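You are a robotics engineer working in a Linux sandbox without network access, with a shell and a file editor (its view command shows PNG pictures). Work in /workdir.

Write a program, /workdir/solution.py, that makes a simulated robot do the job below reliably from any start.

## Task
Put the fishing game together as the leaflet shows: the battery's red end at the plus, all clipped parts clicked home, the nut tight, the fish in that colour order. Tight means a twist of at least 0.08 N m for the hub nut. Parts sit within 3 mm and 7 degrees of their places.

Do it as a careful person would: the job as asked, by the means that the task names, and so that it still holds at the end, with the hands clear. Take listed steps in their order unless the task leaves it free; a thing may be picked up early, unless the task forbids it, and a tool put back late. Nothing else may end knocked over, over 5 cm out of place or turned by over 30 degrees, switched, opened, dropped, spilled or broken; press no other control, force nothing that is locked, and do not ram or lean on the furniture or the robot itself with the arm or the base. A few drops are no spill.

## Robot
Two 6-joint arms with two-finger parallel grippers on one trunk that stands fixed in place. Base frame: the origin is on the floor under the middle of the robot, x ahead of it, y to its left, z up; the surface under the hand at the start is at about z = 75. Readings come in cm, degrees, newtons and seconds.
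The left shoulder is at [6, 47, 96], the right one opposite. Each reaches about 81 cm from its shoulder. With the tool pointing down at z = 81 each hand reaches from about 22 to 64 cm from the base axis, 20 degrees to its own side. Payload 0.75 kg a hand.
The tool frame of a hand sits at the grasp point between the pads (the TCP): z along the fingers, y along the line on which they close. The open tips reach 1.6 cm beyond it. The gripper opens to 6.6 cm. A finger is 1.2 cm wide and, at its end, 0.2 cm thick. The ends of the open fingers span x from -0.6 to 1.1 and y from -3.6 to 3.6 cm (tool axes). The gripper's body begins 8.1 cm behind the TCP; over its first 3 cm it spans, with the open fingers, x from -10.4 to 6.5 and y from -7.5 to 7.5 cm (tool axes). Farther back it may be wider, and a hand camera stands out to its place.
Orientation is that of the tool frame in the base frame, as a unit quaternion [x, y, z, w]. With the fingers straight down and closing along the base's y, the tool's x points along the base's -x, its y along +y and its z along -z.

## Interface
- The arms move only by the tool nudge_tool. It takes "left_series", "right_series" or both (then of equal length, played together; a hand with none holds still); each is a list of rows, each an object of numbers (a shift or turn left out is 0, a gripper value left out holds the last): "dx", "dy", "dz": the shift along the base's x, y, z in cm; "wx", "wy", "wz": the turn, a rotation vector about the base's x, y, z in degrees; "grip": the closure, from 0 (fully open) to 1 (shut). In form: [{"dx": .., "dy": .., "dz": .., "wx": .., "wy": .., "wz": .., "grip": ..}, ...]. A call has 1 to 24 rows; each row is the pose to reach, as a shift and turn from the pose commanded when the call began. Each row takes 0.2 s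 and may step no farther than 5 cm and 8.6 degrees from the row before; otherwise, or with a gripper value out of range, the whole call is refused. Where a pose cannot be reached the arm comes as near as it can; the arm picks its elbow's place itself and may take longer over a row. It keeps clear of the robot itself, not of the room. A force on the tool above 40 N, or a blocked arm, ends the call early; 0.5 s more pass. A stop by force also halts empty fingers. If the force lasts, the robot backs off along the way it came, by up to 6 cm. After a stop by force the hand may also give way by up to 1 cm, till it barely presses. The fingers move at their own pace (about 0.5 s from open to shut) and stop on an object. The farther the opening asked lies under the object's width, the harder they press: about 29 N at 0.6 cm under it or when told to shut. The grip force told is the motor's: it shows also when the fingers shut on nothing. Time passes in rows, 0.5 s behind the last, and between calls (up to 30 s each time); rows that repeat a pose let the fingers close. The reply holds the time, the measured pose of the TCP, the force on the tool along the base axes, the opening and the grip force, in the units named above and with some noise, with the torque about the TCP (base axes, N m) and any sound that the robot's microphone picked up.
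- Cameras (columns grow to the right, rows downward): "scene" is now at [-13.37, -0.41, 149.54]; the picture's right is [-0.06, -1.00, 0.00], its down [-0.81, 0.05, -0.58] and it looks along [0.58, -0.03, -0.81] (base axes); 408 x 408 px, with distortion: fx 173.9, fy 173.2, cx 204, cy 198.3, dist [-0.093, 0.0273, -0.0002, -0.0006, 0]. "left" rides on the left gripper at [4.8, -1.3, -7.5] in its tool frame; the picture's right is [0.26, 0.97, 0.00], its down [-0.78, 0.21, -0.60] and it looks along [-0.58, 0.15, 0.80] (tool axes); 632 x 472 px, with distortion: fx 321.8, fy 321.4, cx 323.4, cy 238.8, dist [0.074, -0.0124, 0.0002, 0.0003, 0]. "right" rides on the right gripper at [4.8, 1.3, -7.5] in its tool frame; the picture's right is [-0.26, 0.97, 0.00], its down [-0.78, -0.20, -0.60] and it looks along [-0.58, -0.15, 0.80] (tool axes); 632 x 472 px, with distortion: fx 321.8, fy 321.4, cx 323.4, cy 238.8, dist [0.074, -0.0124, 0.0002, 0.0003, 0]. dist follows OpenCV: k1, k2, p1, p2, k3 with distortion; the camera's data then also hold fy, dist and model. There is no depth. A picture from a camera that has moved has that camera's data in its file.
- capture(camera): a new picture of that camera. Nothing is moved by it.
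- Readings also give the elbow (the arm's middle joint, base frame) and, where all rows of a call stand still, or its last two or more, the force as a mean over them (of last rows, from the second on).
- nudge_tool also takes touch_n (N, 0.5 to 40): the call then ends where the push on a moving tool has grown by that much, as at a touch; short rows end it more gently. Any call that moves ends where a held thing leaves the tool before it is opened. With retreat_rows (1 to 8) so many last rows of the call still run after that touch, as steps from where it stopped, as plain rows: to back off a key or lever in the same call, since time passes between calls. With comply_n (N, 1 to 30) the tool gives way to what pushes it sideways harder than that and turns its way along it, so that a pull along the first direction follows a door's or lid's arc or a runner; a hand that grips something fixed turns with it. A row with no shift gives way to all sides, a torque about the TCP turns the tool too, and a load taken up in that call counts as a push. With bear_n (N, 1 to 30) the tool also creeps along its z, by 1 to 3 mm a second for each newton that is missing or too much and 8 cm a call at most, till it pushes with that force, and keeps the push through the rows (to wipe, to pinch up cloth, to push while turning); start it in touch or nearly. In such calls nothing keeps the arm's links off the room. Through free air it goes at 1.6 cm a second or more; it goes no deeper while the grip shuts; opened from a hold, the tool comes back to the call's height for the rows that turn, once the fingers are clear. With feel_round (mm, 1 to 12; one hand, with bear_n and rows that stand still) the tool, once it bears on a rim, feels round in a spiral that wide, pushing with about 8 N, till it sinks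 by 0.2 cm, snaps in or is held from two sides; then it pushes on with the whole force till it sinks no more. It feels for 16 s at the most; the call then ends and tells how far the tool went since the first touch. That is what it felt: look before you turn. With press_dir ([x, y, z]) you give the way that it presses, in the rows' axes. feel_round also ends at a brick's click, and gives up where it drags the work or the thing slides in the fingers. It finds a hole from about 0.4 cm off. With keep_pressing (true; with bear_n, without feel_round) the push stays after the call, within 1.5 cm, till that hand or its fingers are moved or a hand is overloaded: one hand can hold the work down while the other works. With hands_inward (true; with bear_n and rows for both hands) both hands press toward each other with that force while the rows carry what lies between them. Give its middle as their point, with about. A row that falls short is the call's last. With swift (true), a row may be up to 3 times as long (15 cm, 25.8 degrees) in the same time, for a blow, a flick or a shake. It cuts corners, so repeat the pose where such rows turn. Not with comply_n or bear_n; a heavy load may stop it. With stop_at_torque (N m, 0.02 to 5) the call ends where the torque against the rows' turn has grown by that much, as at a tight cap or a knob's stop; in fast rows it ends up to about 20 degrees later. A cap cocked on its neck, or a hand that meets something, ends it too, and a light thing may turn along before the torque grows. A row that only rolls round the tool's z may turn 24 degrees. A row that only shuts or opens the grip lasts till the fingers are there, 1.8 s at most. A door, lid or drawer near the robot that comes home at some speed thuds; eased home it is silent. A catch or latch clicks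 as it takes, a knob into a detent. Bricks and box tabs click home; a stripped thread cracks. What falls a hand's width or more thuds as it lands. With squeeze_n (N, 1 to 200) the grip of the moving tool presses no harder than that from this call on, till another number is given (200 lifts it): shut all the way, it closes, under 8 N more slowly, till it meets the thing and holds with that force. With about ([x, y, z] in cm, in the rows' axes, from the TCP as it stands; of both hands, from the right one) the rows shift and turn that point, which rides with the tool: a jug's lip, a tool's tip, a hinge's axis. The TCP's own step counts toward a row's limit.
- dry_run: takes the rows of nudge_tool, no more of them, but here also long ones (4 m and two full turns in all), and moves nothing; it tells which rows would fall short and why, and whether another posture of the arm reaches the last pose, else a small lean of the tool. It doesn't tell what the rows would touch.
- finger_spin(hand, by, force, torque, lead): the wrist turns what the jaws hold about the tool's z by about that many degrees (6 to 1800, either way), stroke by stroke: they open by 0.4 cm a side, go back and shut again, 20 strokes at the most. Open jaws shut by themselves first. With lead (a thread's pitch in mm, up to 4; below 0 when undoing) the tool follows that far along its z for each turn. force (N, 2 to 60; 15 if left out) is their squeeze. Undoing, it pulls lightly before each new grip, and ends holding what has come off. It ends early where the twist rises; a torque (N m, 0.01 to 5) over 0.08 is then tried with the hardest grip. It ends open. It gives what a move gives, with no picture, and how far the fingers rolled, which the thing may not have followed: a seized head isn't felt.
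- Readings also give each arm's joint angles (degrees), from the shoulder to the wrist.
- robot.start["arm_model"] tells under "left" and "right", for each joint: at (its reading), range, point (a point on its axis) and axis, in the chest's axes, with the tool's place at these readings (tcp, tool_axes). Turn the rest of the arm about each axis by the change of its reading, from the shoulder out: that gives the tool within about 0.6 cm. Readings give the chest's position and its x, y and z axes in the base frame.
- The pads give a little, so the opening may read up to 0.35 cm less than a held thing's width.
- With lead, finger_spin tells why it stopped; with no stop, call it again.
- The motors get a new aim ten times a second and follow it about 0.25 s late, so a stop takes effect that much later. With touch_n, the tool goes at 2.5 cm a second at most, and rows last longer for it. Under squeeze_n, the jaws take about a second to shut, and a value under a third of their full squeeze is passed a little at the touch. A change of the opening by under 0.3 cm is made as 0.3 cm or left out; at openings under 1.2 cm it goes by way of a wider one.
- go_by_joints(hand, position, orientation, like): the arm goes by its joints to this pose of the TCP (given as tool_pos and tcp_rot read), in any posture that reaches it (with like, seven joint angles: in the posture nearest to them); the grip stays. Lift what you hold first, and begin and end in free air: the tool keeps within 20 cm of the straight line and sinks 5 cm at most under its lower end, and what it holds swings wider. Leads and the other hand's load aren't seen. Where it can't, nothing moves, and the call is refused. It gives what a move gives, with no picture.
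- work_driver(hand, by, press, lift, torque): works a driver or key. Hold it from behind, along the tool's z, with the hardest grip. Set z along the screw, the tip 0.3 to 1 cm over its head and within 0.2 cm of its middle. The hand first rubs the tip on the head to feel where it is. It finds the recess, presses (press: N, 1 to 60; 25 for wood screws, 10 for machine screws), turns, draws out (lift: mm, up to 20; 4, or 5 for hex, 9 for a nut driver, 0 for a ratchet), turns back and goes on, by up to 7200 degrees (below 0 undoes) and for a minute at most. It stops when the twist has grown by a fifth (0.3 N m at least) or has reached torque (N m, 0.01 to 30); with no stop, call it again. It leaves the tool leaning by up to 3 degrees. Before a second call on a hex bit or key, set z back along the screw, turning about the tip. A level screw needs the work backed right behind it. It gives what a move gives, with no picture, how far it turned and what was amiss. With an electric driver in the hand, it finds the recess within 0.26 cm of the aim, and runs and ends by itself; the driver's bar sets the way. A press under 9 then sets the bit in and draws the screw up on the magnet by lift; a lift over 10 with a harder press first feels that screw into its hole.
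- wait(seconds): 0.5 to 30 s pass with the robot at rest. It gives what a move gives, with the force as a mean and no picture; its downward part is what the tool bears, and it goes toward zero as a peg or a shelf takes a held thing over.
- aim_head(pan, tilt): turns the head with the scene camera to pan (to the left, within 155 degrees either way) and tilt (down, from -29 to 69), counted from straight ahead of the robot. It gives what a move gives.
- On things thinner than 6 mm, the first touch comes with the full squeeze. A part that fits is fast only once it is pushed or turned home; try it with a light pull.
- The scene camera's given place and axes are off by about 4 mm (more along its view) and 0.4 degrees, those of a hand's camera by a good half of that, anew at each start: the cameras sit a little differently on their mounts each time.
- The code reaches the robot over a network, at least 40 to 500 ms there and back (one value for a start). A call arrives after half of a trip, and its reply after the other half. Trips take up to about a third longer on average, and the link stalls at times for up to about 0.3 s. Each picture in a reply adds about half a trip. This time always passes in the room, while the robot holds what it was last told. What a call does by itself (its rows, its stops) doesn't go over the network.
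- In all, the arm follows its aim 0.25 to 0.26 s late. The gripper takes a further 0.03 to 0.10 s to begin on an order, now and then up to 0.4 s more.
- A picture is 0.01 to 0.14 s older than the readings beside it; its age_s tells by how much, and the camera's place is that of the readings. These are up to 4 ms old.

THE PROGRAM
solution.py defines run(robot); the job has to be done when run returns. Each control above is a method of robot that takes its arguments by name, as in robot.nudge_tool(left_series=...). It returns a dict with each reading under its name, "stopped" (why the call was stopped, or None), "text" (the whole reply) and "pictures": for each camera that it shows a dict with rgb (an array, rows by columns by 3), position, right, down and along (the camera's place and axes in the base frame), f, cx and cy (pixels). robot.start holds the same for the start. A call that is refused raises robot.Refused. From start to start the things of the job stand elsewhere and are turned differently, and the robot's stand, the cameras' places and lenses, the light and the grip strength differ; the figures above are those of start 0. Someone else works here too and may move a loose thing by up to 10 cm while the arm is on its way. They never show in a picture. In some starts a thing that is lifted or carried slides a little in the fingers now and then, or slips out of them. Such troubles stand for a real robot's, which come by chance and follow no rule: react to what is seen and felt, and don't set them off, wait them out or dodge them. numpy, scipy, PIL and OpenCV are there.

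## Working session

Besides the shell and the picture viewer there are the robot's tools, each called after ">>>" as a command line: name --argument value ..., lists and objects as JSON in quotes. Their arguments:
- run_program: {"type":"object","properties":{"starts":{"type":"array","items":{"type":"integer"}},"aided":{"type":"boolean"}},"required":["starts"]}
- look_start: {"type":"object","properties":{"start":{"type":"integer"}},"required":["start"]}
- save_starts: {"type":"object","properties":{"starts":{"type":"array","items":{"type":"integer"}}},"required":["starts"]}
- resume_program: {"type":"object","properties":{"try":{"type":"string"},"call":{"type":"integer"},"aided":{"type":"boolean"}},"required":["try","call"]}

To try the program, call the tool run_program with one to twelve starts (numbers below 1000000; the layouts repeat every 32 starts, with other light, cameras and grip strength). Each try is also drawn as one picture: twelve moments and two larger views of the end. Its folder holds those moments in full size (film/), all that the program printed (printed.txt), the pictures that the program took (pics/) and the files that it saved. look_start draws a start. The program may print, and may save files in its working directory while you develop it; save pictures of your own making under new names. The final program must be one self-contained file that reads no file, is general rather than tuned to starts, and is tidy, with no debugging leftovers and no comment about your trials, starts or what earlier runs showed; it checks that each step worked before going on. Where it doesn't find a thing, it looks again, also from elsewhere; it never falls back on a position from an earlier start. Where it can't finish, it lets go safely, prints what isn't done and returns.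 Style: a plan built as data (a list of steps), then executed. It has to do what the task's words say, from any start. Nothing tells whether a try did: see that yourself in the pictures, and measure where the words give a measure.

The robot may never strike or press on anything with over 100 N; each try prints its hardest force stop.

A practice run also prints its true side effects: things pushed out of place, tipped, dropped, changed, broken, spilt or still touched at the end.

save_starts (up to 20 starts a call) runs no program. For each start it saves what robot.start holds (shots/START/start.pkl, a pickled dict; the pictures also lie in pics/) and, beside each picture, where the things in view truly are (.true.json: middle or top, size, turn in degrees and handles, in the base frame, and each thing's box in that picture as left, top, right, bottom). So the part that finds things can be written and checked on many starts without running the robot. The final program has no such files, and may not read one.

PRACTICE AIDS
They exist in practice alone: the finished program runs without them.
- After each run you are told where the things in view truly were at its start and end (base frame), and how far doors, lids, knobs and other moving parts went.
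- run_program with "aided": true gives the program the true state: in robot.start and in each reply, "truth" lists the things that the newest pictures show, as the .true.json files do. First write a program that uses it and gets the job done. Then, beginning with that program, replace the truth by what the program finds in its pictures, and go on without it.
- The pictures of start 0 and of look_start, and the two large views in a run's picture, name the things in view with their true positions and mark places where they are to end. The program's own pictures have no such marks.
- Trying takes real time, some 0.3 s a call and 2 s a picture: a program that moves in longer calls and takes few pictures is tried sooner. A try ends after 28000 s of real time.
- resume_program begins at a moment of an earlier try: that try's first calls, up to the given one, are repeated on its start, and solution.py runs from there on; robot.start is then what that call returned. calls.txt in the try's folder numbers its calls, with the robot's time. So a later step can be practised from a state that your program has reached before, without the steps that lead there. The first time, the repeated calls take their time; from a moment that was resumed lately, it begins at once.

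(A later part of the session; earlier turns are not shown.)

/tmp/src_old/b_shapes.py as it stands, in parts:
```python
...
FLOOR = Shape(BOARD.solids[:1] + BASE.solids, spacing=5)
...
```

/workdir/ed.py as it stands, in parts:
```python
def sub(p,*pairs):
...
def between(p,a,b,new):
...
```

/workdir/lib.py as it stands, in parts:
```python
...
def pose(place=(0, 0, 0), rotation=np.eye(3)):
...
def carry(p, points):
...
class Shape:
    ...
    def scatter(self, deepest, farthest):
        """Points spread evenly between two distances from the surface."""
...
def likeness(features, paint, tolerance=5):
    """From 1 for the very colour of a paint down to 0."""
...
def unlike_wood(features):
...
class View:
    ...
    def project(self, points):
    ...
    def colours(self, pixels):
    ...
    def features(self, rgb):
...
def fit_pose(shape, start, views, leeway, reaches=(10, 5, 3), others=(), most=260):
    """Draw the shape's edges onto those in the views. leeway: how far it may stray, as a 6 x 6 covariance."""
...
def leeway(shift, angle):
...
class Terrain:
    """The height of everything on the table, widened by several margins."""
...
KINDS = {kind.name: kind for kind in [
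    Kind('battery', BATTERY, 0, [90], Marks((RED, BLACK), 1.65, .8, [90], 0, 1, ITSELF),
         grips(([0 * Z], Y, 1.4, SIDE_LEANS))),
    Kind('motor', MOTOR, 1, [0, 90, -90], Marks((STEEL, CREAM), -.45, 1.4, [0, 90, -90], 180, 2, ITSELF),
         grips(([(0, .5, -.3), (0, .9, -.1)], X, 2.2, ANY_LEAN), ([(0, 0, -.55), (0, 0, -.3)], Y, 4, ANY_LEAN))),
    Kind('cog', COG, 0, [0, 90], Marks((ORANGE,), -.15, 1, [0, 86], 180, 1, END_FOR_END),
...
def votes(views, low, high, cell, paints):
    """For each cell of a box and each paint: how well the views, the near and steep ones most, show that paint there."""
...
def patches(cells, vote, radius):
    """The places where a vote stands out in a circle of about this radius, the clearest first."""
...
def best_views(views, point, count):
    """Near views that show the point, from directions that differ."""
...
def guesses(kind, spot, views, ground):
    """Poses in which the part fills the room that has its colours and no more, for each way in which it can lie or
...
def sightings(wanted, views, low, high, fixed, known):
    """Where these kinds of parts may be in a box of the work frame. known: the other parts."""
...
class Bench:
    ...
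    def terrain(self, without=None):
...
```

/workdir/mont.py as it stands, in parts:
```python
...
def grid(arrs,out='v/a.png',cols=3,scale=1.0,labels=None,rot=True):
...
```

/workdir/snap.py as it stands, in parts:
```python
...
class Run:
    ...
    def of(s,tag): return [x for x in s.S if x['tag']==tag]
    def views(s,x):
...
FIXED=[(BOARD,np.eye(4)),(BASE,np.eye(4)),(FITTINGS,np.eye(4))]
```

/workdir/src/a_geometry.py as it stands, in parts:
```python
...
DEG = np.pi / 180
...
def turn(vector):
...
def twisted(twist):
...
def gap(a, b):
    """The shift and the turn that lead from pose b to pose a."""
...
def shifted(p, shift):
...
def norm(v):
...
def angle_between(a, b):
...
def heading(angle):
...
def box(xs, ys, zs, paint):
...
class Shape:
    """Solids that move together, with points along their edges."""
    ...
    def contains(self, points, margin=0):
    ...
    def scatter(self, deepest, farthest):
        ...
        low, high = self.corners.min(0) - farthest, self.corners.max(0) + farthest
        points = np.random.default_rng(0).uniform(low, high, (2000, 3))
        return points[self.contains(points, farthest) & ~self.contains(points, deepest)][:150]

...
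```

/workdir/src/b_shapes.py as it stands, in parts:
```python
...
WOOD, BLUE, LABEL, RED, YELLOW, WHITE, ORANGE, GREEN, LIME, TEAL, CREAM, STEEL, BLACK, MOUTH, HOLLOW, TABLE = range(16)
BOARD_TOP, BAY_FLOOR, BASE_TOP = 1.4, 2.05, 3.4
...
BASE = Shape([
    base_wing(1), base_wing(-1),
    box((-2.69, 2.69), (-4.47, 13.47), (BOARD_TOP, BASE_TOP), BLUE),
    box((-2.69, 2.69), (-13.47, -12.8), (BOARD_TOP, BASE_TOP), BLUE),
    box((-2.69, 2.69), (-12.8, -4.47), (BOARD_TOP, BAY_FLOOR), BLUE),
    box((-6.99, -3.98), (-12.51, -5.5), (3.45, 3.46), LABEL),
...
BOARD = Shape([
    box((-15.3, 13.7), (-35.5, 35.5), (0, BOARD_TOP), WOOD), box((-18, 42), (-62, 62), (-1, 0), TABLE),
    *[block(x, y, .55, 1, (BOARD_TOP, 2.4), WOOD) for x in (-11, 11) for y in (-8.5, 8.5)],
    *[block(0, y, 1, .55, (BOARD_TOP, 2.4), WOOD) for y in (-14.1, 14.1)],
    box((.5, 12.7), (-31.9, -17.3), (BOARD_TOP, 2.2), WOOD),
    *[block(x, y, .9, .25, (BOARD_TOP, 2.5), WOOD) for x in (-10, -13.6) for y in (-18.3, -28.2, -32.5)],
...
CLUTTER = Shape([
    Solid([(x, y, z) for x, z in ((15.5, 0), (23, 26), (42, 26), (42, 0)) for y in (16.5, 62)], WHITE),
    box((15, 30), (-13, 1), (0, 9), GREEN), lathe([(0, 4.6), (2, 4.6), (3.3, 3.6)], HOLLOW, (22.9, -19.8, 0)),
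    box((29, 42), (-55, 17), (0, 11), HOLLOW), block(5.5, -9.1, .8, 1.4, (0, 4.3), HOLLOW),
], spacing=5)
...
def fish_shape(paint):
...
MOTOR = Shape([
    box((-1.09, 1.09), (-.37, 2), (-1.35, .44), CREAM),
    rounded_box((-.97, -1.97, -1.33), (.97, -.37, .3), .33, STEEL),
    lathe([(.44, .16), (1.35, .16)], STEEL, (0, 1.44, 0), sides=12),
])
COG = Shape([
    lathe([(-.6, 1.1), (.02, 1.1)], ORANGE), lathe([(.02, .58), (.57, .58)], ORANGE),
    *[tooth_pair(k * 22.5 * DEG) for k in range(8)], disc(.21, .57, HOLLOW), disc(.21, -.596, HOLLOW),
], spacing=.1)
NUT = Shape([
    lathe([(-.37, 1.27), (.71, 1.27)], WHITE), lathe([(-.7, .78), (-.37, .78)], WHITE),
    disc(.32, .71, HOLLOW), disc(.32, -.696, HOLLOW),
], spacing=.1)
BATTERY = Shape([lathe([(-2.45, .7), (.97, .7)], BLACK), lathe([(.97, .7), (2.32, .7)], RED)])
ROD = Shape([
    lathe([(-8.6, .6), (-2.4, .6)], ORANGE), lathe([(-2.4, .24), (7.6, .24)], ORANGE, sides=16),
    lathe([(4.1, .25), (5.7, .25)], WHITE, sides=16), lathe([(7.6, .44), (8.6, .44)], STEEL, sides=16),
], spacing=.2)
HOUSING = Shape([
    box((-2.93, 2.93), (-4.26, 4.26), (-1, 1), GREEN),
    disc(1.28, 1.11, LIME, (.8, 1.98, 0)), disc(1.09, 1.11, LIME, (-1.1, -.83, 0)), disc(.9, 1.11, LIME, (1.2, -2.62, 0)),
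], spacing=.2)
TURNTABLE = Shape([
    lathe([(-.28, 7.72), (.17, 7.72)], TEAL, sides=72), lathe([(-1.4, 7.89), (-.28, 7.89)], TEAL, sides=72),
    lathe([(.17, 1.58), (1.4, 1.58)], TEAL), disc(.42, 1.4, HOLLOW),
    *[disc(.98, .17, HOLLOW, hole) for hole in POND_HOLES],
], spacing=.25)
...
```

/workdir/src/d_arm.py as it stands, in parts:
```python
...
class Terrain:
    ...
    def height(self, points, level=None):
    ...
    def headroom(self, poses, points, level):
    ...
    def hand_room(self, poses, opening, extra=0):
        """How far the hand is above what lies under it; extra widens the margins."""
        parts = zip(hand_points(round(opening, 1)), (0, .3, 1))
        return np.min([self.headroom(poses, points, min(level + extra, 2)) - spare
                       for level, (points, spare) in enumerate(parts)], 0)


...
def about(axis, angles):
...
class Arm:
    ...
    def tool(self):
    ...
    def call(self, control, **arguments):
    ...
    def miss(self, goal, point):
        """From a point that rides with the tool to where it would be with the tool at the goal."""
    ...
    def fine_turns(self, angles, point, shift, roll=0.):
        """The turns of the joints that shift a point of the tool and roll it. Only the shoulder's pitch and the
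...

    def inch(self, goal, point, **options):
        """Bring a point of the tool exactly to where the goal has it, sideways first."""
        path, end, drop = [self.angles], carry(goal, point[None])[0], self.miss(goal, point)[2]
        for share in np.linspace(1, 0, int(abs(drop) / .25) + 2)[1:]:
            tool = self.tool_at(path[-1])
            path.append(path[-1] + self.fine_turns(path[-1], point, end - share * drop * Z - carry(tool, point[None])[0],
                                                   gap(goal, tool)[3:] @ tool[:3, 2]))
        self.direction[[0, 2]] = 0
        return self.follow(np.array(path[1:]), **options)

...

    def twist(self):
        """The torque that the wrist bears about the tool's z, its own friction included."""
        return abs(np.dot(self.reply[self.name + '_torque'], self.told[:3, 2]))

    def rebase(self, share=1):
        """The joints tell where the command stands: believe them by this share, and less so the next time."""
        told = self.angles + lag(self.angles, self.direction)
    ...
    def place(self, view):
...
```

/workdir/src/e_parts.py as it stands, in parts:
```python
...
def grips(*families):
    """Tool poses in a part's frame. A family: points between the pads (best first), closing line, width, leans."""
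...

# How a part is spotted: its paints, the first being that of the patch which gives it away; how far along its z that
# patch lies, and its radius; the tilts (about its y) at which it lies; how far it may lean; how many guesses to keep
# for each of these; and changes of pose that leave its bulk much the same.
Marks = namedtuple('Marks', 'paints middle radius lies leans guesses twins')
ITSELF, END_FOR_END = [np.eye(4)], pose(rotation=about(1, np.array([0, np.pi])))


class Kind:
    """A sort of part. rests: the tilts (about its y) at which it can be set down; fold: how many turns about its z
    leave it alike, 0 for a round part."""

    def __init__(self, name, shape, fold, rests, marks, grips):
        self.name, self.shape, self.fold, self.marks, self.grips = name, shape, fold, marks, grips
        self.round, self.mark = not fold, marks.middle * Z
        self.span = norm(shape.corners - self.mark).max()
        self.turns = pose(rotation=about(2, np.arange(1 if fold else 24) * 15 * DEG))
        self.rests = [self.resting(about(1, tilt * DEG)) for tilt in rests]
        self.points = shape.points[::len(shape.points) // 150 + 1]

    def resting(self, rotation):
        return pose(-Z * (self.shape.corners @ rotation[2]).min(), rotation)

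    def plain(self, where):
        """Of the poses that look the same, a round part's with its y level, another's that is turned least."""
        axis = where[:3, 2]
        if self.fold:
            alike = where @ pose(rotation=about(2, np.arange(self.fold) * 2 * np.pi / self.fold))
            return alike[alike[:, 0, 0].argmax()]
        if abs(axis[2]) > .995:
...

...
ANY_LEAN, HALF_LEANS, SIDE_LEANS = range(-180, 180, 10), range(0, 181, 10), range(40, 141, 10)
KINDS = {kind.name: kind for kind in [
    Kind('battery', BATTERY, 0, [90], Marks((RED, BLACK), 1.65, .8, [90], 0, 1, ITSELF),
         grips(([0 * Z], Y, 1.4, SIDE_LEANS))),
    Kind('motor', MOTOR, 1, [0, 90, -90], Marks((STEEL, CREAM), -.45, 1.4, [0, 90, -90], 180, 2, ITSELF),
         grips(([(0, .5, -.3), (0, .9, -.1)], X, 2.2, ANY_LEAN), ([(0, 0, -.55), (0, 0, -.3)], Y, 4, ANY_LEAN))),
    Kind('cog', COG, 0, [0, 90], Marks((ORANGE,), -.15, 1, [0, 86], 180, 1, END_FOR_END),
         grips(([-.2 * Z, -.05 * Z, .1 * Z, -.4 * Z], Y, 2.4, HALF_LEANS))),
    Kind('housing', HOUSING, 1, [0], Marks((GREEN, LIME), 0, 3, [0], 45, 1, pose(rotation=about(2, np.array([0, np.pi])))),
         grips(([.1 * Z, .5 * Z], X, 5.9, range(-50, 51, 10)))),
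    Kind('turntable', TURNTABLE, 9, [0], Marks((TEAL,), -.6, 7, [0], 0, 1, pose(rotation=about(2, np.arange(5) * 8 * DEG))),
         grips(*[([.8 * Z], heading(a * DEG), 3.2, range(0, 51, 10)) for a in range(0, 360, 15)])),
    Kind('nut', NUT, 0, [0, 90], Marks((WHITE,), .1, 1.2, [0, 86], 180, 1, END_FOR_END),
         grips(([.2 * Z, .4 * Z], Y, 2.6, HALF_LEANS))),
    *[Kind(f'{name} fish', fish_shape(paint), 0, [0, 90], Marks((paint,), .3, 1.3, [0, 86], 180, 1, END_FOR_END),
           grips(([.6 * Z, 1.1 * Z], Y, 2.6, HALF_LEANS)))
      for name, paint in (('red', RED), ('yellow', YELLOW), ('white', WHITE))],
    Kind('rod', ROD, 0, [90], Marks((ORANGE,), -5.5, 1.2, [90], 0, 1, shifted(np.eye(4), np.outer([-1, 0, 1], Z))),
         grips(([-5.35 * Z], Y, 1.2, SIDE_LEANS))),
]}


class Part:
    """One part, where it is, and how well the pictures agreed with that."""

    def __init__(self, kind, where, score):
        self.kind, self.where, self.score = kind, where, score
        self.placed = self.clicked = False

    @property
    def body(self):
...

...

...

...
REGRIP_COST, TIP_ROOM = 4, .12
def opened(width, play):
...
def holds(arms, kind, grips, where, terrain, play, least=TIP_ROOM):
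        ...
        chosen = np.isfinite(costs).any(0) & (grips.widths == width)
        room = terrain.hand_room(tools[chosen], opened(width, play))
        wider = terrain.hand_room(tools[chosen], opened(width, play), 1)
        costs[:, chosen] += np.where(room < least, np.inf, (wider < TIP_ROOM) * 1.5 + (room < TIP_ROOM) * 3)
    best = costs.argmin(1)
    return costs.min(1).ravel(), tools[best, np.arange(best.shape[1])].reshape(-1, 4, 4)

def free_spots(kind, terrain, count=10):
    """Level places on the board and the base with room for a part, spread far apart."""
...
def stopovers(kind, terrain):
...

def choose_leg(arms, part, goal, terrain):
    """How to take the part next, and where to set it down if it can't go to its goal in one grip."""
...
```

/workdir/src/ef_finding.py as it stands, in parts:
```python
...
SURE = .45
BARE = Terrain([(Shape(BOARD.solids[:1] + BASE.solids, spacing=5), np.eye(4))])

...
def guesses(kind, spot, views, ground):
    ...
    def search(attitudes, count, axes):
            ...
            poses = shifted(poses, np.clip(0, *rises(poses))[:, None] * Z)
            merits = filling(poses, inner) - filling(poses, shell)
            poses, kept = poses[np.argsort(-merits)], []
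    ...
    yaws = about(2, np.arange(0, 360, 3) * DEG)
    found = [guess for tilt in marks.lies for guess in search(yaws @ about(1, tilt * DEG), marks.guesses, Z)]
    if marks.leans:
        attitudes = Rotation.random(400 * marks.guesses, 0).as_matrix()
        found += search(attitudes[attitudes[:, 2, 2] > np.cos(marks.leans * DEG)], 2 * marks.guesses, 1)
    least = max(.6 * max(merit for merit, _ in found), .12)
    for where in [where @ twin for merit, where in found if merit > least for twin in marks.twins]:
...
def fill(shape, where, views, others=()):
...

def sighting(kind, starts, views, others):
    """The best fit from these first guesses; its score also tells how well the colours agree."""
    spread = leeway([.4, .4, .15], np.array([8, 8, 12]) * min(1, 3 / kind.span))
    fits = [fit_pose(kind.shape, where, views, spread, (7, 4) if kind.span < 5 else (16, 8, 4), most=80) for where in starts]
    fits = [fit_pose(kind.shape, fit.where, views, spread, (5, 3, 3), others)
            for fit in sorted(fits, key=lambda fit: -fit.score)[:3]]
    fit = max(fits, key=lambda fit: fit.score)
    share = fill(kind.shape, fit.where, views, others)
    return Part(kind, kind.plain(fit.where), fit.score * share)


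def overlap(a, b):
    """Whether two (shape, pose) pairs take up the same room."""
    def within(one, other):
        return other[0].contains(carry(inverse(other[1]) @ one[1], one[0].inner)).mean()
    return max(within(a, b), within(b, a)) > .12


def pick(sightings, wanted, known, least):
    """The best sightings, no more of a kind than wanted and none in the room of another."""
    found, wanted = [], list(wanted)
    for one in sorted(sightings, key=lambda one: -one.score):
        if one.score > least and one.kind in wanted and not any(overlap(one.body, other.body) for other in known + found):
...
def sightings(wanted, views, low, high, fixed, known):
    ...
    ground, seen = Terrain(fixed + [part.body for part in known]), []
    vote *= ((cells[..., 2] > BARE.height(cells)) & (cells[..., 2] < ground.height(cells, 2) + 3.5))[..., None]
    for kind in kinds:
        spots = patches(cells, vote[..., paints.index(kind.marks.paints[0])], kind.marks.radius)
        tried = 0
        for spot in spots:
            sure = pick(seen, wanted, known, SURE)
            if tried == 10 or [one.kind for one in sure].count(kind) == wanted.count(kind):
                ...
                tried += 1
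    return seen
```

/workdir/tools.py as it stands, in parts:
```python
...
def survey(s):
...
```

```bash
cd /workdir; cat > t30.py <<'E'
from snap import *
r=Run('031_start5'); x=r.of('sight')[0]; V=r.views(x); k=KINDS['housing']; ground=Terrain(FIXED)
spot=np.array([-3.5,-30,3.]); bv=best_views(V,spot,6)
cell, reach = max(.2, k.span / 40), np.array([k.span + 2, k.span + 2, 4.5])
g=votes(bv, spot - reach, spot + reach, cell, k.marks.paints)[1].max(-1)
grid_=np.pad(g,1)
def filling(poses, points):
    index = ((carry(poses, points) - spot + reach) / cell + 1.5).astype(int).clip(0, np.subtract(grid_.shape, 1))
    return grid_[index[..., 0], index[..., 1], index[..., 2]].mean(-1)
inner, shell = k.shape.inner, k.shape.scatter(.1, .6)
for w in [pose((-3.8,-29,2.4)),*guesses(k,spot,bv,ground)]: print(w[:3,3],w[:3,0],filling(w,inner),filling(w,shell),filling(w,inner)-filling(w,shell))
ims=[cv2.resize((np.dstack([g[::-1,::-1,i]]*3)*255).astype(np.uint8),None,fx=3,fy=3,interpolation=0) for i in (15,18,21,24,27,30)]
grid(ims,'v/a.png',6)
E
python3 t30.py
```

```text
[ -3.8 -29.    2.4] [1. 0. 0.] 0.79275376 0.49274313 0.30001062
[ -3.439 -30.489   2.4  ] [-0.117  0.993  0.   ] 0.661362 0.40772974 0.25363225
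[ -3.439 -30.489   2.8  ] [-0.117  0.993  0.   ] 0.6905211 0.40248463 0.2880365
[ -3.439 -30.489   3.2  ] [-0.117  0.993  0.   ] 0.7074613 0.413922 0.2935393
[ -3.439 -30.489   2.4  ] [ 0.117 -0.993  0.   ] 0.641445 0.42155614 0.21988884
[ -3.439 -30.489   2.8  ] [ 0.117 -0.993  0.   ] 0.6410616 0.41098967 0.23007193
[ -3.439 -30.489   3.2  ] [ 0.117 -0.993  0.   ] 0.6309751 0.40560424 0.22537088
[ -2.969 -29.576   4.767] [-0.647 -0.179  0.741] 0.7228024 0.368765 0.3540374
[ -2.969 -29.576   4.715] [ 0.647  0.179 -0.741] 0.734544 0.40693036 0.32761362
[ -3.522 -30.52    3.108] [-0.25   0.963 -0.101] 0.7153426 0.40715393 0.30818865
[ -3.522 -30.52    3.582] [-0.25   0.963 -0.101] 0.6888952 0.41044763 0.2784476
[ -3.522 -30.52    3.108] [ 0.25  -0.963  0.101] 0.66204715 0.43583873 0.22620842
[ -3.522 -30.52    3.602] [ 0.25  -0.963  0.101] 0.6438563 0.42788753 0.21596876
```

View /workdir/v/a.png

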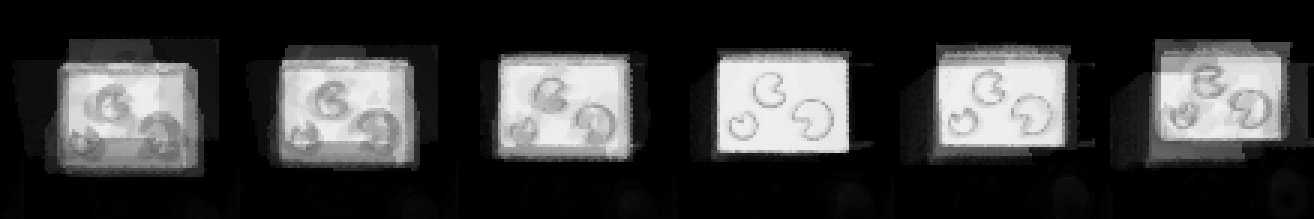

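```bash
cd /workdir; cat t24.py; python3 - <<'E'
from ed import *
# ---- shapes
sub('b_shapes.py',"box((-18, 42), (-62, 62), (-1, 0), TABLE)","box((-18, 42), (-62, 62), (-3, 0), TABLE)")
sub('a_geometry.py',"(2000, 3))\n        return points[self.contains(points, farthest) & ~self.contains(points, deepest)][:150]","(3000, 3))\n        return points[self.contains(points, farthest) & ~self.contains(points, deepest)][:200]")
# ---- arm
sub('d_arm.py','''    def inch(self, goal, point, **options):
        """Bring a point of the tool exactly to where the goal has it, sideways first."""
        path, end, drop = [self.angles], carry(goal, point[None])[0], self.miss(goal, point)[2]
''','''    def inch(self, goal, point, way=Z, **options):
        """Bring a point of the tool exactly to where the goal has it: first across this way, then along it."""
        path, end, drop = [self.angles], carry(goal, point[None])[0], self.miss(goal, point) @ way
''','''            path.append(path[-1] + self.fine_turns(path[-1], point, end - share * drop * Z - carry(tool, point[None])[0],
                                                   gap(goal, tool)[3:] @ tool[:3, 2]))
''','''            shift = end - share * drop * way - carry(tool, point[None])[0]
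            path.append(path[-1] + self.fine_turns(path[-1], point, shift, gap(goal, tool)[3:] @ tool[:3, 2]))
''',"self.headroom(poses, points, min(level + extra, 2)) - spare","self.headroom(poses, points, int(np.clip(level + extra, 0, 2))) - spare",
'''    def twist(self):
        """The torque that the wrist bears about the tool's z, its own friction included."""
        return abs(np.dot(self.reply[self.name + '_torque'], self.told[:3, 2]))
''','''    def twist(self):
        """The mean torque that the wrist bears against a clockwise turn about the vertical, with its own friction."""
        torques = [self.call('wait', seconds=.5)[self.name + '_torque'] for _ in range(2)]
        print([round(t @ self.told[:3, 2] / self.told[2, 2], 2) for t in torques], end='', file=LOG)
        return np.mean(torques, 0) @ self.told[:3, 2] / self.told[2, 2]
''')
# ---- parts
between('e_parts.py',"# How a part is spotted","    def resting",'''# How a part is spotted: its paints, the first being that of the patch which gives it away; how far along its z that
# patch lies, and its radius; the tilts (in degrees) at which it lies; how far it may lean; how many guesses to keep
# for each of these; and changes of pose that leave its bulk much the same.
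Marks = namedtuple('Marks', 'paints middle radius lies leans guesses twins')


def turns_about(axis, degrees, point=np.zeros(3)):
    rotations = about(axis, np.array(degrees) * DEG)
    return pose(point - rotations @ point, rotations)


ITSELF, END_FOR_END = turns_about(1, [0]), turns_about(1, [0, 180])
UPRIGHT, LYING = 0 * Y, 90 * Y


class Kind:
    """A sort of part. fold: how many turns about its z leave it alike, 0 for a round part; rests: the tilts at which
    it can be set down."""

    def __init__(self, name, shape, fold, rests, marks, grips):
        self.name, self.shape, self.fold, self.marks, self.grips = name, shape, fold, marks, grips
        self.round, self.mark = not fold, marks.middle * Z
        self.span = norm(shape.corners - self.mark).max()
        self.turns = turns_about(2, [0] if fold else range(0, 360, 15))
        self.rests = [self.resting(turn(tilt * DEG)) for tilt in rests]
        self.points = shape.points[::len(shape.points) // 150 + 1]

''')
sub('e_parts.py',"where @ pose(rotation=about(2, np.arange(self.fold) * 2 * np.pi / self.fold))","where @ turns_about(2, range(0, 360, 360 // self.fold))")
between('e_parts.py',"KINDS = {","class Part:",'''KINDS = {kind.name: kind for kind in [
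    Kind('battery', BATTERY, 0, [LYING], Marks((RED, BLACK), 1.65, .8, [LYING], 40, 1, ITSELF),
         grips(([0 * Z], Y, 1.4, SIDE_LEANS))),
    Kind('motor', MOTOR, 1, [UPRIGHT, LYING, -LYING],
         Marks((STEEL, CREAM), -.45, 1.4, [UPRIGHT, 162 * X], 180, 2, turns_about(1, [0, 90, 180, 270], -.455 * Z)),
         grips(([(0, .5, -.3), (0, .9, -.1)], X, 2.2, ANY_LEAN), ([(0, 0, -.55), (0, 0, -.3)], Y, 4, ANY_LEAN))),
    Kind('cog', COG, 0, [UPRIGHT, LYING], Marks((ORANGE,), -.15, 1, [UPRIGHT, 86 * Y], 180, 1, END_FOR_END),
         grips(([-.2 * Z, -.05 * Z, .1 * Z, -.4 * Z], Y, 2.4, HALF_LEANS))),
    Kind('housing', HOUSING, 1, [UPRIGHT], Marks((GREEN, LIME), 0, 3, [UPRIGHT], 45, 3, turns_about(2, [0, 180])),
         grips(([(0, y, z) for y in (0, 1.4, -1.4) for z in (.1, .5)], X, 5.9, range(-50, 51, 10)))),
    Kind('turntable', TURNTABLE, 9, [UPRIGHT], Marks((TEAL,), -.6, 7, [UPRIGHT], 25, 1, turns_about(2, range(0, 40, 8))),
         grips(*[([.8 * Z], heading(a * DEG), 3.2, range(0, 51, 10)) for a in range(0, 360, 15)])),
    Kind('nut', NUT, 0, [UPRIGHT, LYING], Marks((WHITE,), .1, 1.2, [UPRIGHT, 86 * Y], 180, 1, END_FOR_END),
         grips(([.2 * Z, .4 * Z], Y, 2.6, HALF_LEANS))),
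    *[Kind(f'{name} fish', fish_shape(paint), 0, [UPRIGHT, LYING],
           Marks((paint,), .3, 1.3, [UPRIGHT, 86 * Y], 180, 1, END_FOR_END), grips(([.6 * Z, 1.1 * Z], Y, 2.6, HALF_LEANS)))
      for name, paint in (('red', RED), ('yellow', YELLOW), ('white', WHITE))],
    Kind('rod', ROD, 0, [LYING], Marks((ORANGE,), -5.5, 1.2, [LYING], 20, 1, shifted(np.eye(4), np.outer([-1, 0, 1], Z))),
         grips(([-5.35 * Z], Y, 1.2, SIDE_LEANS))),
]}


''')
sub('e_parts.py','''    """One part, where it is, and how well the pictures agreed with that."""

    def __init__(self, kind, where, score):
        self.kind, self.where, self.score = kind, where, score
        self.placed = self.clicked = False
''','''    """One part: where it is, how well the pictures agreed with that, and the step that has put it in place."""

    def __init__(self, kind, where, score):
        self.kind, self.where, self.score = kind, where, score
        self.placed, self.clicked = None, False
''',
'''        room = terrain.hand_room(tools[chosen], opened(width, play))
        wider = terrain.hand_room(tools[chosen], opened(width, play), 1)
        costs[:, chosen] += np.where(room < least, np.inf, (wider < TIP_ROOM) * 1.5 + (room < TIP_ROOM) * 3)
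''','''        bare, fair, ample = (terrain.hand_room(tools[chosen], opened(width, play), extra) for extra in (-1, 0, 1))
        costs[:, chosen] += np.where(bare < least, np.inf, (ample < TIP_ROOM) * 1.5 + (fair < TIP_ROOM) * 6)
''')
between('e_parts.py',"def free_spots","def choose_leg",'''def stopovers(kind, terrain, count=10):
    """Poses in which a part can be set down on level places of the table, the board and the base, spread far apart."""
    spots = np.stack(np.meshgrid(np.arange(-13, 12.), np.arange(-43, 44.), [0]), -1).reshape(-1, 3)
    spots[:, 2] = terrain.height(spots)
    spots = spots[abs(spots[:, 2:] - [0, BOARD_TOP, BASE_TOP]).min(1) < .08]
    footprint = np.r_[kind.points, kind.shape.inner, kind.shape.scatter(.3, .8)]
    for rest in kind.rests:
        for attitude in turns_about(2, range(0, 360, 360 if kind.round and rest[2, 2] > .99 else 30)) @ rest:
            free = spots[(abs(terrain.height(spots[:, None] + carry(attitude, footprint), 0) - spots[:, 2:]) < .08).all(1)]
            apart = np.full(len(free), 7.)
            for _ in range(count):
                if len(free) and apart.max() > 3:
                    spot = free[np.argmax(apart - .01 * norm(free - [-5.5, -3, BASE_TOP]))]
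                    apart = np.minimum(apart, norm(free - spot))
                    yield shifted(attitude, spot)


''')
# ---- finding
sub('ef_finding.py',"BARE = Terrain([(Shape(BOARD.solids[:1] + BASE.solids, spacing=5), np.eye(4))])","FLOOR = Shape(BOARD.solids[:2] + BASE.solids, spacing=5)\nBARE = Terrain([(FLOOR, np.eye(4))])",
"merits = filling(poses, inner) - filling(poses, shell)","merits = filling(poses, inner) - .7 * filling(poses, shell)",
"yaws @ about(1, tilt * DEG)","yaws @ turn(tilt * DEG)",
'''        attitudes = Rotation.random(400 * marks.guesses, 0).as_matrix()
        found += search(attitudes[attitudes[:, 2, 2] > np.cos(marks.leans * DEG)], 2 * marks.guesses, 1)
''','''''','''    if marks.leans:
''','''    attitudes = Rotation.random(6000, 0).as_matrix()
    leaning = abs(angle_between(attitudes[:, 2], turn(marks.lies[0] * DEG)[2])) < marks.leans * DEG
    if kind.round:
        leaning = abs(angle_between(attitudes[:, :, 2], Z) - norm(marks.lies[0]) * DEG) < marks.leans * DEG
    found += search(attitudes[leaning][:400 * marks.guesses], 2 * marks.guesses, 1)
''')
sub('ef_finding.py','''    leaning = abs(angle_between(attitudes[:, 2], turn(marks.lies[0] * DEG)[2])) < marks.leans * DEG
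    if kind.round:
        leaning = abs''','''    leaning = abs''')
between('ef_finding.py',"def sighting(","def overlap",'''def sighting(kind, starts, views, others):
    """The best fit from these first guesses, and from poses about it if it leaves a doubt. Its score also tells how
    well the colours agree, and that the part does not reach into what it lies on."""
    spread, rng = leeway([.4, .4, .15], np.array([8, 8, 12]) * min(1, 3 / kind.span)), np.random.default_rng(0)

    def merit(fit):
        return fit.score / (1 + 10 * FLOOR.contains(carry(fit.where, kind.points), -.25).mean())

    fits, score = [], 0
    for _ in range(3):
        rough = [fit_pose(kind.shape, where, views, spread, (7, 4) if kind.span < 5 else (16, 8, 4), most=80) for where in starts]
        fits += [fit_pose(kind.shape, fit.where, views, spread, (5, 3, 3), others) for fit in sorted(rough, key=merit)[-3:]]
        best, before = max(fits, key=merit), score
        score = merit(best) * fill(kind.shape, best.where, views, others)
        if not max(.12, before + .02) < score < SURE + .05:
            break
        twists = rng.normal(size=(16, 6)) * np.repeat([.1, min(.4, .8 / kind.span)], 3)
        starts = [best.where @ twin @ twisted(twist) for twist, twin in zip(twists, itertools.cycle(kind.marks.twins))]
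    return Part(kind, kind.plain(best.where), score)


''')
sub('ef_finding.py','''    vote *= ((cells[..., 2] > BARE.height(cells)) & (cells[..., 2] < ground.height(cells, 2) + 3.5))[..., None]
''','''    vote *= ((cells[..., 2] > BARE.height(cells)) & (cells[..., 2] < ground.height(cells, 2) + 3.5))[..., None]
''',"        for spot in spots:\n","        for spot in spots[~CLUTTER.contains(spots, -.3)]:\n","    return seen\n","    return [one for one in seen if not CLUTTER.contains(one.place)]\n")
E
python3 build.py; timeout 550 python3 t24.py 2>&1 | tail -40
```

```text
from tools import *
WANT=[KINDS[s.part] for s in PLAN if s.action is not Job.tighten]
verbose='-v' in sys.argv
for s in [int(a) for a in sys.argv[1:] if a[0]!='-'] or SURVEYS:
    b,T,_=survey(s); T=[t for t in T if t['name'] in TRUE]
    lib.DEBUG=None
    t0=time.process_time(); F=pick(sightings(WANT,b.views,*TABLE_TOP,b.fixed,[]),WANT,[],.15); out=[]
    for p in F:
        C=[t for t in T if TRUE[t['name']]==p.kind.name]
        if not C: out.append(f'{p.kind.name}: no truth {p.where[:3,3].round(1)}'); continue
        t=min(C,key=lambda t:norm(t['p']-p.where[:3,3])); d=norm(t['p']-p.where[:3,3]); tilt=angle_between(p.where[:3,2],Z)/DEG; dt=abs(tilt-t['tilt']) if p.kind.name not in('rod','battery') else abs(tilt-90)
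        if d>.22 or dt>5: out.append(f"{p.kind.name} d{d:.2f} tilt {tilt:.0f}/{t['tilt']} {p.where[:3,3].round(1)}")
    miss=list(WANT)
    for p in F: miss.remove(p.kind)
    print(s,f'{time.process_time()-t0:.1f}s','missing',[k.name for k in miss],out,'low',[(p.kind.name,round(float(p.score),2)) for p in F if p.score<.42])
import resource; print(resource.getrusage(0).ru_maxrss/1e3,'MB')
1 16.5s missing [] [] low []
2 21.8s missing ['motor'] [] low [('red fish', 0.35)]
4 14.8s missing [] ['nut d38.02 tilt 120/38 [-18.4 -22.4   1.2]'] low [('nut', 0.31)]
5 32.1s missing [] ['cog d0.59 tilt 20/58 [-2.8 36.4  1.8]'] low [('red fish', 0.35), ('cog', 0.35)]
7 16.3s missing [] [] low [('cog', 0.41), ('yellow fish', 0.4)]
8 19.5s missing [] ['cog d0.18 tilt 161/0 [-5.1 36.7  0.7]'] low [('battery', 0.4), ('cog', 0.31)]
10 11.6s missing [] ['rod d3.60 tilt 90/0 [-13.6 -25.    2.5]'] low []
13 35.4s missing [] ['rod d3.53 tilt 90/0 [-13.5 -25.    2.7]', 'cog d0.22 tilt 160/0 [-4.9 39.8  0.5]'] low [('motor', 0.41), ('yellow fish', 0.4), ('yellow fish', 0.39), ('cog', 0.34)]
15 13.2s missing [] ['rod d3.60 tilt 90/0 [-13.6 -25.    2.5]'] low []
16 21.8s missing [] ['rod d3.62 tilt 90/0 [-13.6 -25.    2.5]', 'nut d69.89 tilt 115/61 [-18.5 -49.    1.1]'] low [('nut', 0.24)]
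18 30.3s missing [] ['yellow fish d0.88 tilt 168/78 [ 22.8 -30.1   1.9]'] low [('motor', 0.41), ('yellow fish', 0.41), ('yellow fish', 0.25)]
20 16.1s missing [] [] low []
288.912 MB
```

```bash
cd /workdir; cat > t31.py <<'E'
from tools import *
def dbg(s,name,near):
    b,T,_=survey(s); k=KINDS[name]; t=min([t for t in T if TRUE.get(t['name'])==name],key=lambda t:norm(t['p']-near)); p=t['p']
    cells,vote=votes(b.views,p-[6,6,2],p+[6,6,4],.5,[k.marks.paints[0]]); sp=patches(cells,vote[...,0],k.marks.radius); print(s,name,p,t['tilt'],'spots',sp[:3].tolist())
    seen=sightings([k],b.views,p-[6,6,2],p+[6,6,4],b.fixed,[])
    for o in seen: print('  ',o.place,round(angle_between(o.where[:3,2],Z)/DEG),round(o.score,2))
    V=best_views(b.views,p,4)
    return [overlay(v,[o.body for o in seen[:1]],p,3.5,200) for v in V]+[np.zeros((200,200,3),np.uint8)]*(4-len(V))
ims=dbg(2,'motor',0)+dbg(18,'yellow fish',np.array([22,-30,2]))+dbg(8,'cog',0)+dbg(5,'cog',0)
grid(ims,'v/a.png',8)
E
python3 t31.py
```

```text
2 motor [-13.2 -11.5   2.5] 90 spots [[-13.699999999999996, -11.5, 3.0], [-17.199999999999996, -13.5, 6.0], [-19.199999999999996, -9.0, 0.5]]
   [-19.208  -8.741   1.4  ] 71 0.21
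   [-19.161  -7.375   1.501] 72 0.19
   [-19.277 -13.016   1.217] 71 0.24
   [-19.709 -18.236   1.549] 27 0.23
   [-10.407 -18.337   2.781] 97 0.03
   [-18.751  -7.323   1.305] 114 0.17
   [-13.228 -17.975   3.254] 96 0.03
   [ -7.572 -13.677   5.579] 94 0.0
18 yellow fish [ 23.4 -30.1   1.2] 78 spots [[22.900000000000006, -30.1, 2.200000000000003]]
   [ 23.436 -30.067   1.228] 79 0.45
8 cog [-5.1 36.8  0.6] 0 spots [[-5.099999999999994, 36.8, 1.5999999999999943]]
   [-5.311 36.669  0.801] 162 0.3
5 cog [-2.7 36.4  1.2] 58 spots [[-3.1999999999999957, 36.4, 3.200000000000003]]
   [-2.75  36.49   1.755] 17 0.35
```

View /workdir/v/a.png

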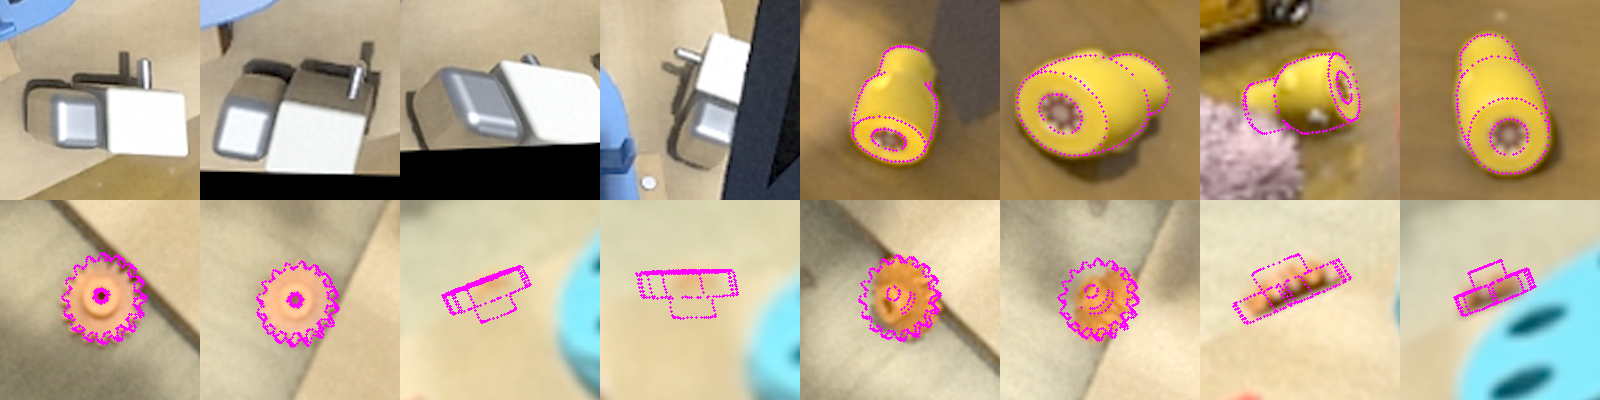

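```bash
cd /workdir; cat > t31.py <<'E'
from tools import *
b,T,_=survey(2); k=KINDS['motor']; spot=np.array([-13.7,-11.5,3]); V=best_views(b.views,spot,6); ground=Terrain(b.fixed)
G=list(guesses(k,spot,V,ground)); print(len(V),len(G))
for g in G[:12]: print(g[:3,3],g[:3,1],g[:3,2])
if G:
    o=sighting(k,G,V[:4],b.fixed); print(o.where,o.score)
P=np.array([[-13.2,-11.5,3.5],[-13.2,-10.5,3.5],[-13.2,-12.5,3.5]])
for v in V:
    f=v.features(v.colours(v.project(P))); print(f.round(2).tolist(),likeness(f,STEEL),likeness(f,CREAM),unlike_wood(f))
E
python3 t31.py
```

```text
2 32
[-13.935 -11.495   2.75 ] [-0.434 -0.901  0.   ] [0. 0. 1.]
[-14.345 -11.297   2.49 ] [-0.434 -0.901  0.   ] [-0.901  0.434  0.   ]
[-13.935 -11.495   2.75 ] [-0.434 -0.901  0.   ] [-0.  0. -1.]
[-13.525 -11.692   2.49 ] [-0.434 -0.901  0.   ] [ 0.901 -0.434 -0.   ]
[-14.115 -11.794   2.75 ] [0.299 0.954 0.   ] [0. 0. 1.]
[-13.681 -11.93    2.49 ] [0.299 0.954 0.   ] [ 0.954 -0.299  0.   ]
[-14.115 -11.794   2.75 ] [0.299 0.954 0.   ] [ 0. -0. -1.]
[-14.549 -11.658   2.49 ] [0.299 0.954 0.   ] [-0.954  0.299 -0.   ]
[-13.974 -11.448   2.251] [-0.203 -0.929  0.309] [-0.066 -0.302 -0.951]
[-13.5   -11.407   2.838] [-0.203 -0.929  0.309] [ 0.977 -0.213 -0.   ]
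[-13.914 -11.173   3.181] [-0.203 -0.929  0.309] [0.066 0.302 0.951]
[-14.389 -11.214   2.838] [-0.203 -0.929  0.309] [-0.977  0.213  0.   ]
[[  0.021  -0.432   0.902 -13.258]
 [  0.002  -0.902  -0.432 -11.47 ]
 [  1.      0.011  -0.018   2.489]
 [  0.      0.      0.      1.   ]] 0.4967235895377604
[[0.03999999910593033, -0.07999999821186066, 5.570000171661377], [-0.009999999776482582, 0.019999999552965164, 5.289999961853027], [0.03999999910593033, -0.10000000149011612, 5.059999942779541]] [1.    0.998 1.   ] [1.    0.999 0.999] [0.972 0.994 0.945]
[[0.029999999329447746, -0.07999999821186066, 5.5], [0.03999999910593033, -0.07000000029802322, 5.510000228881836], [0.14000000059604645, -0.23000000417232513, 4.409999847412109]] [1. 1. 1.] [1.    1.    0.933] [0.97  0.976 0.022]
```

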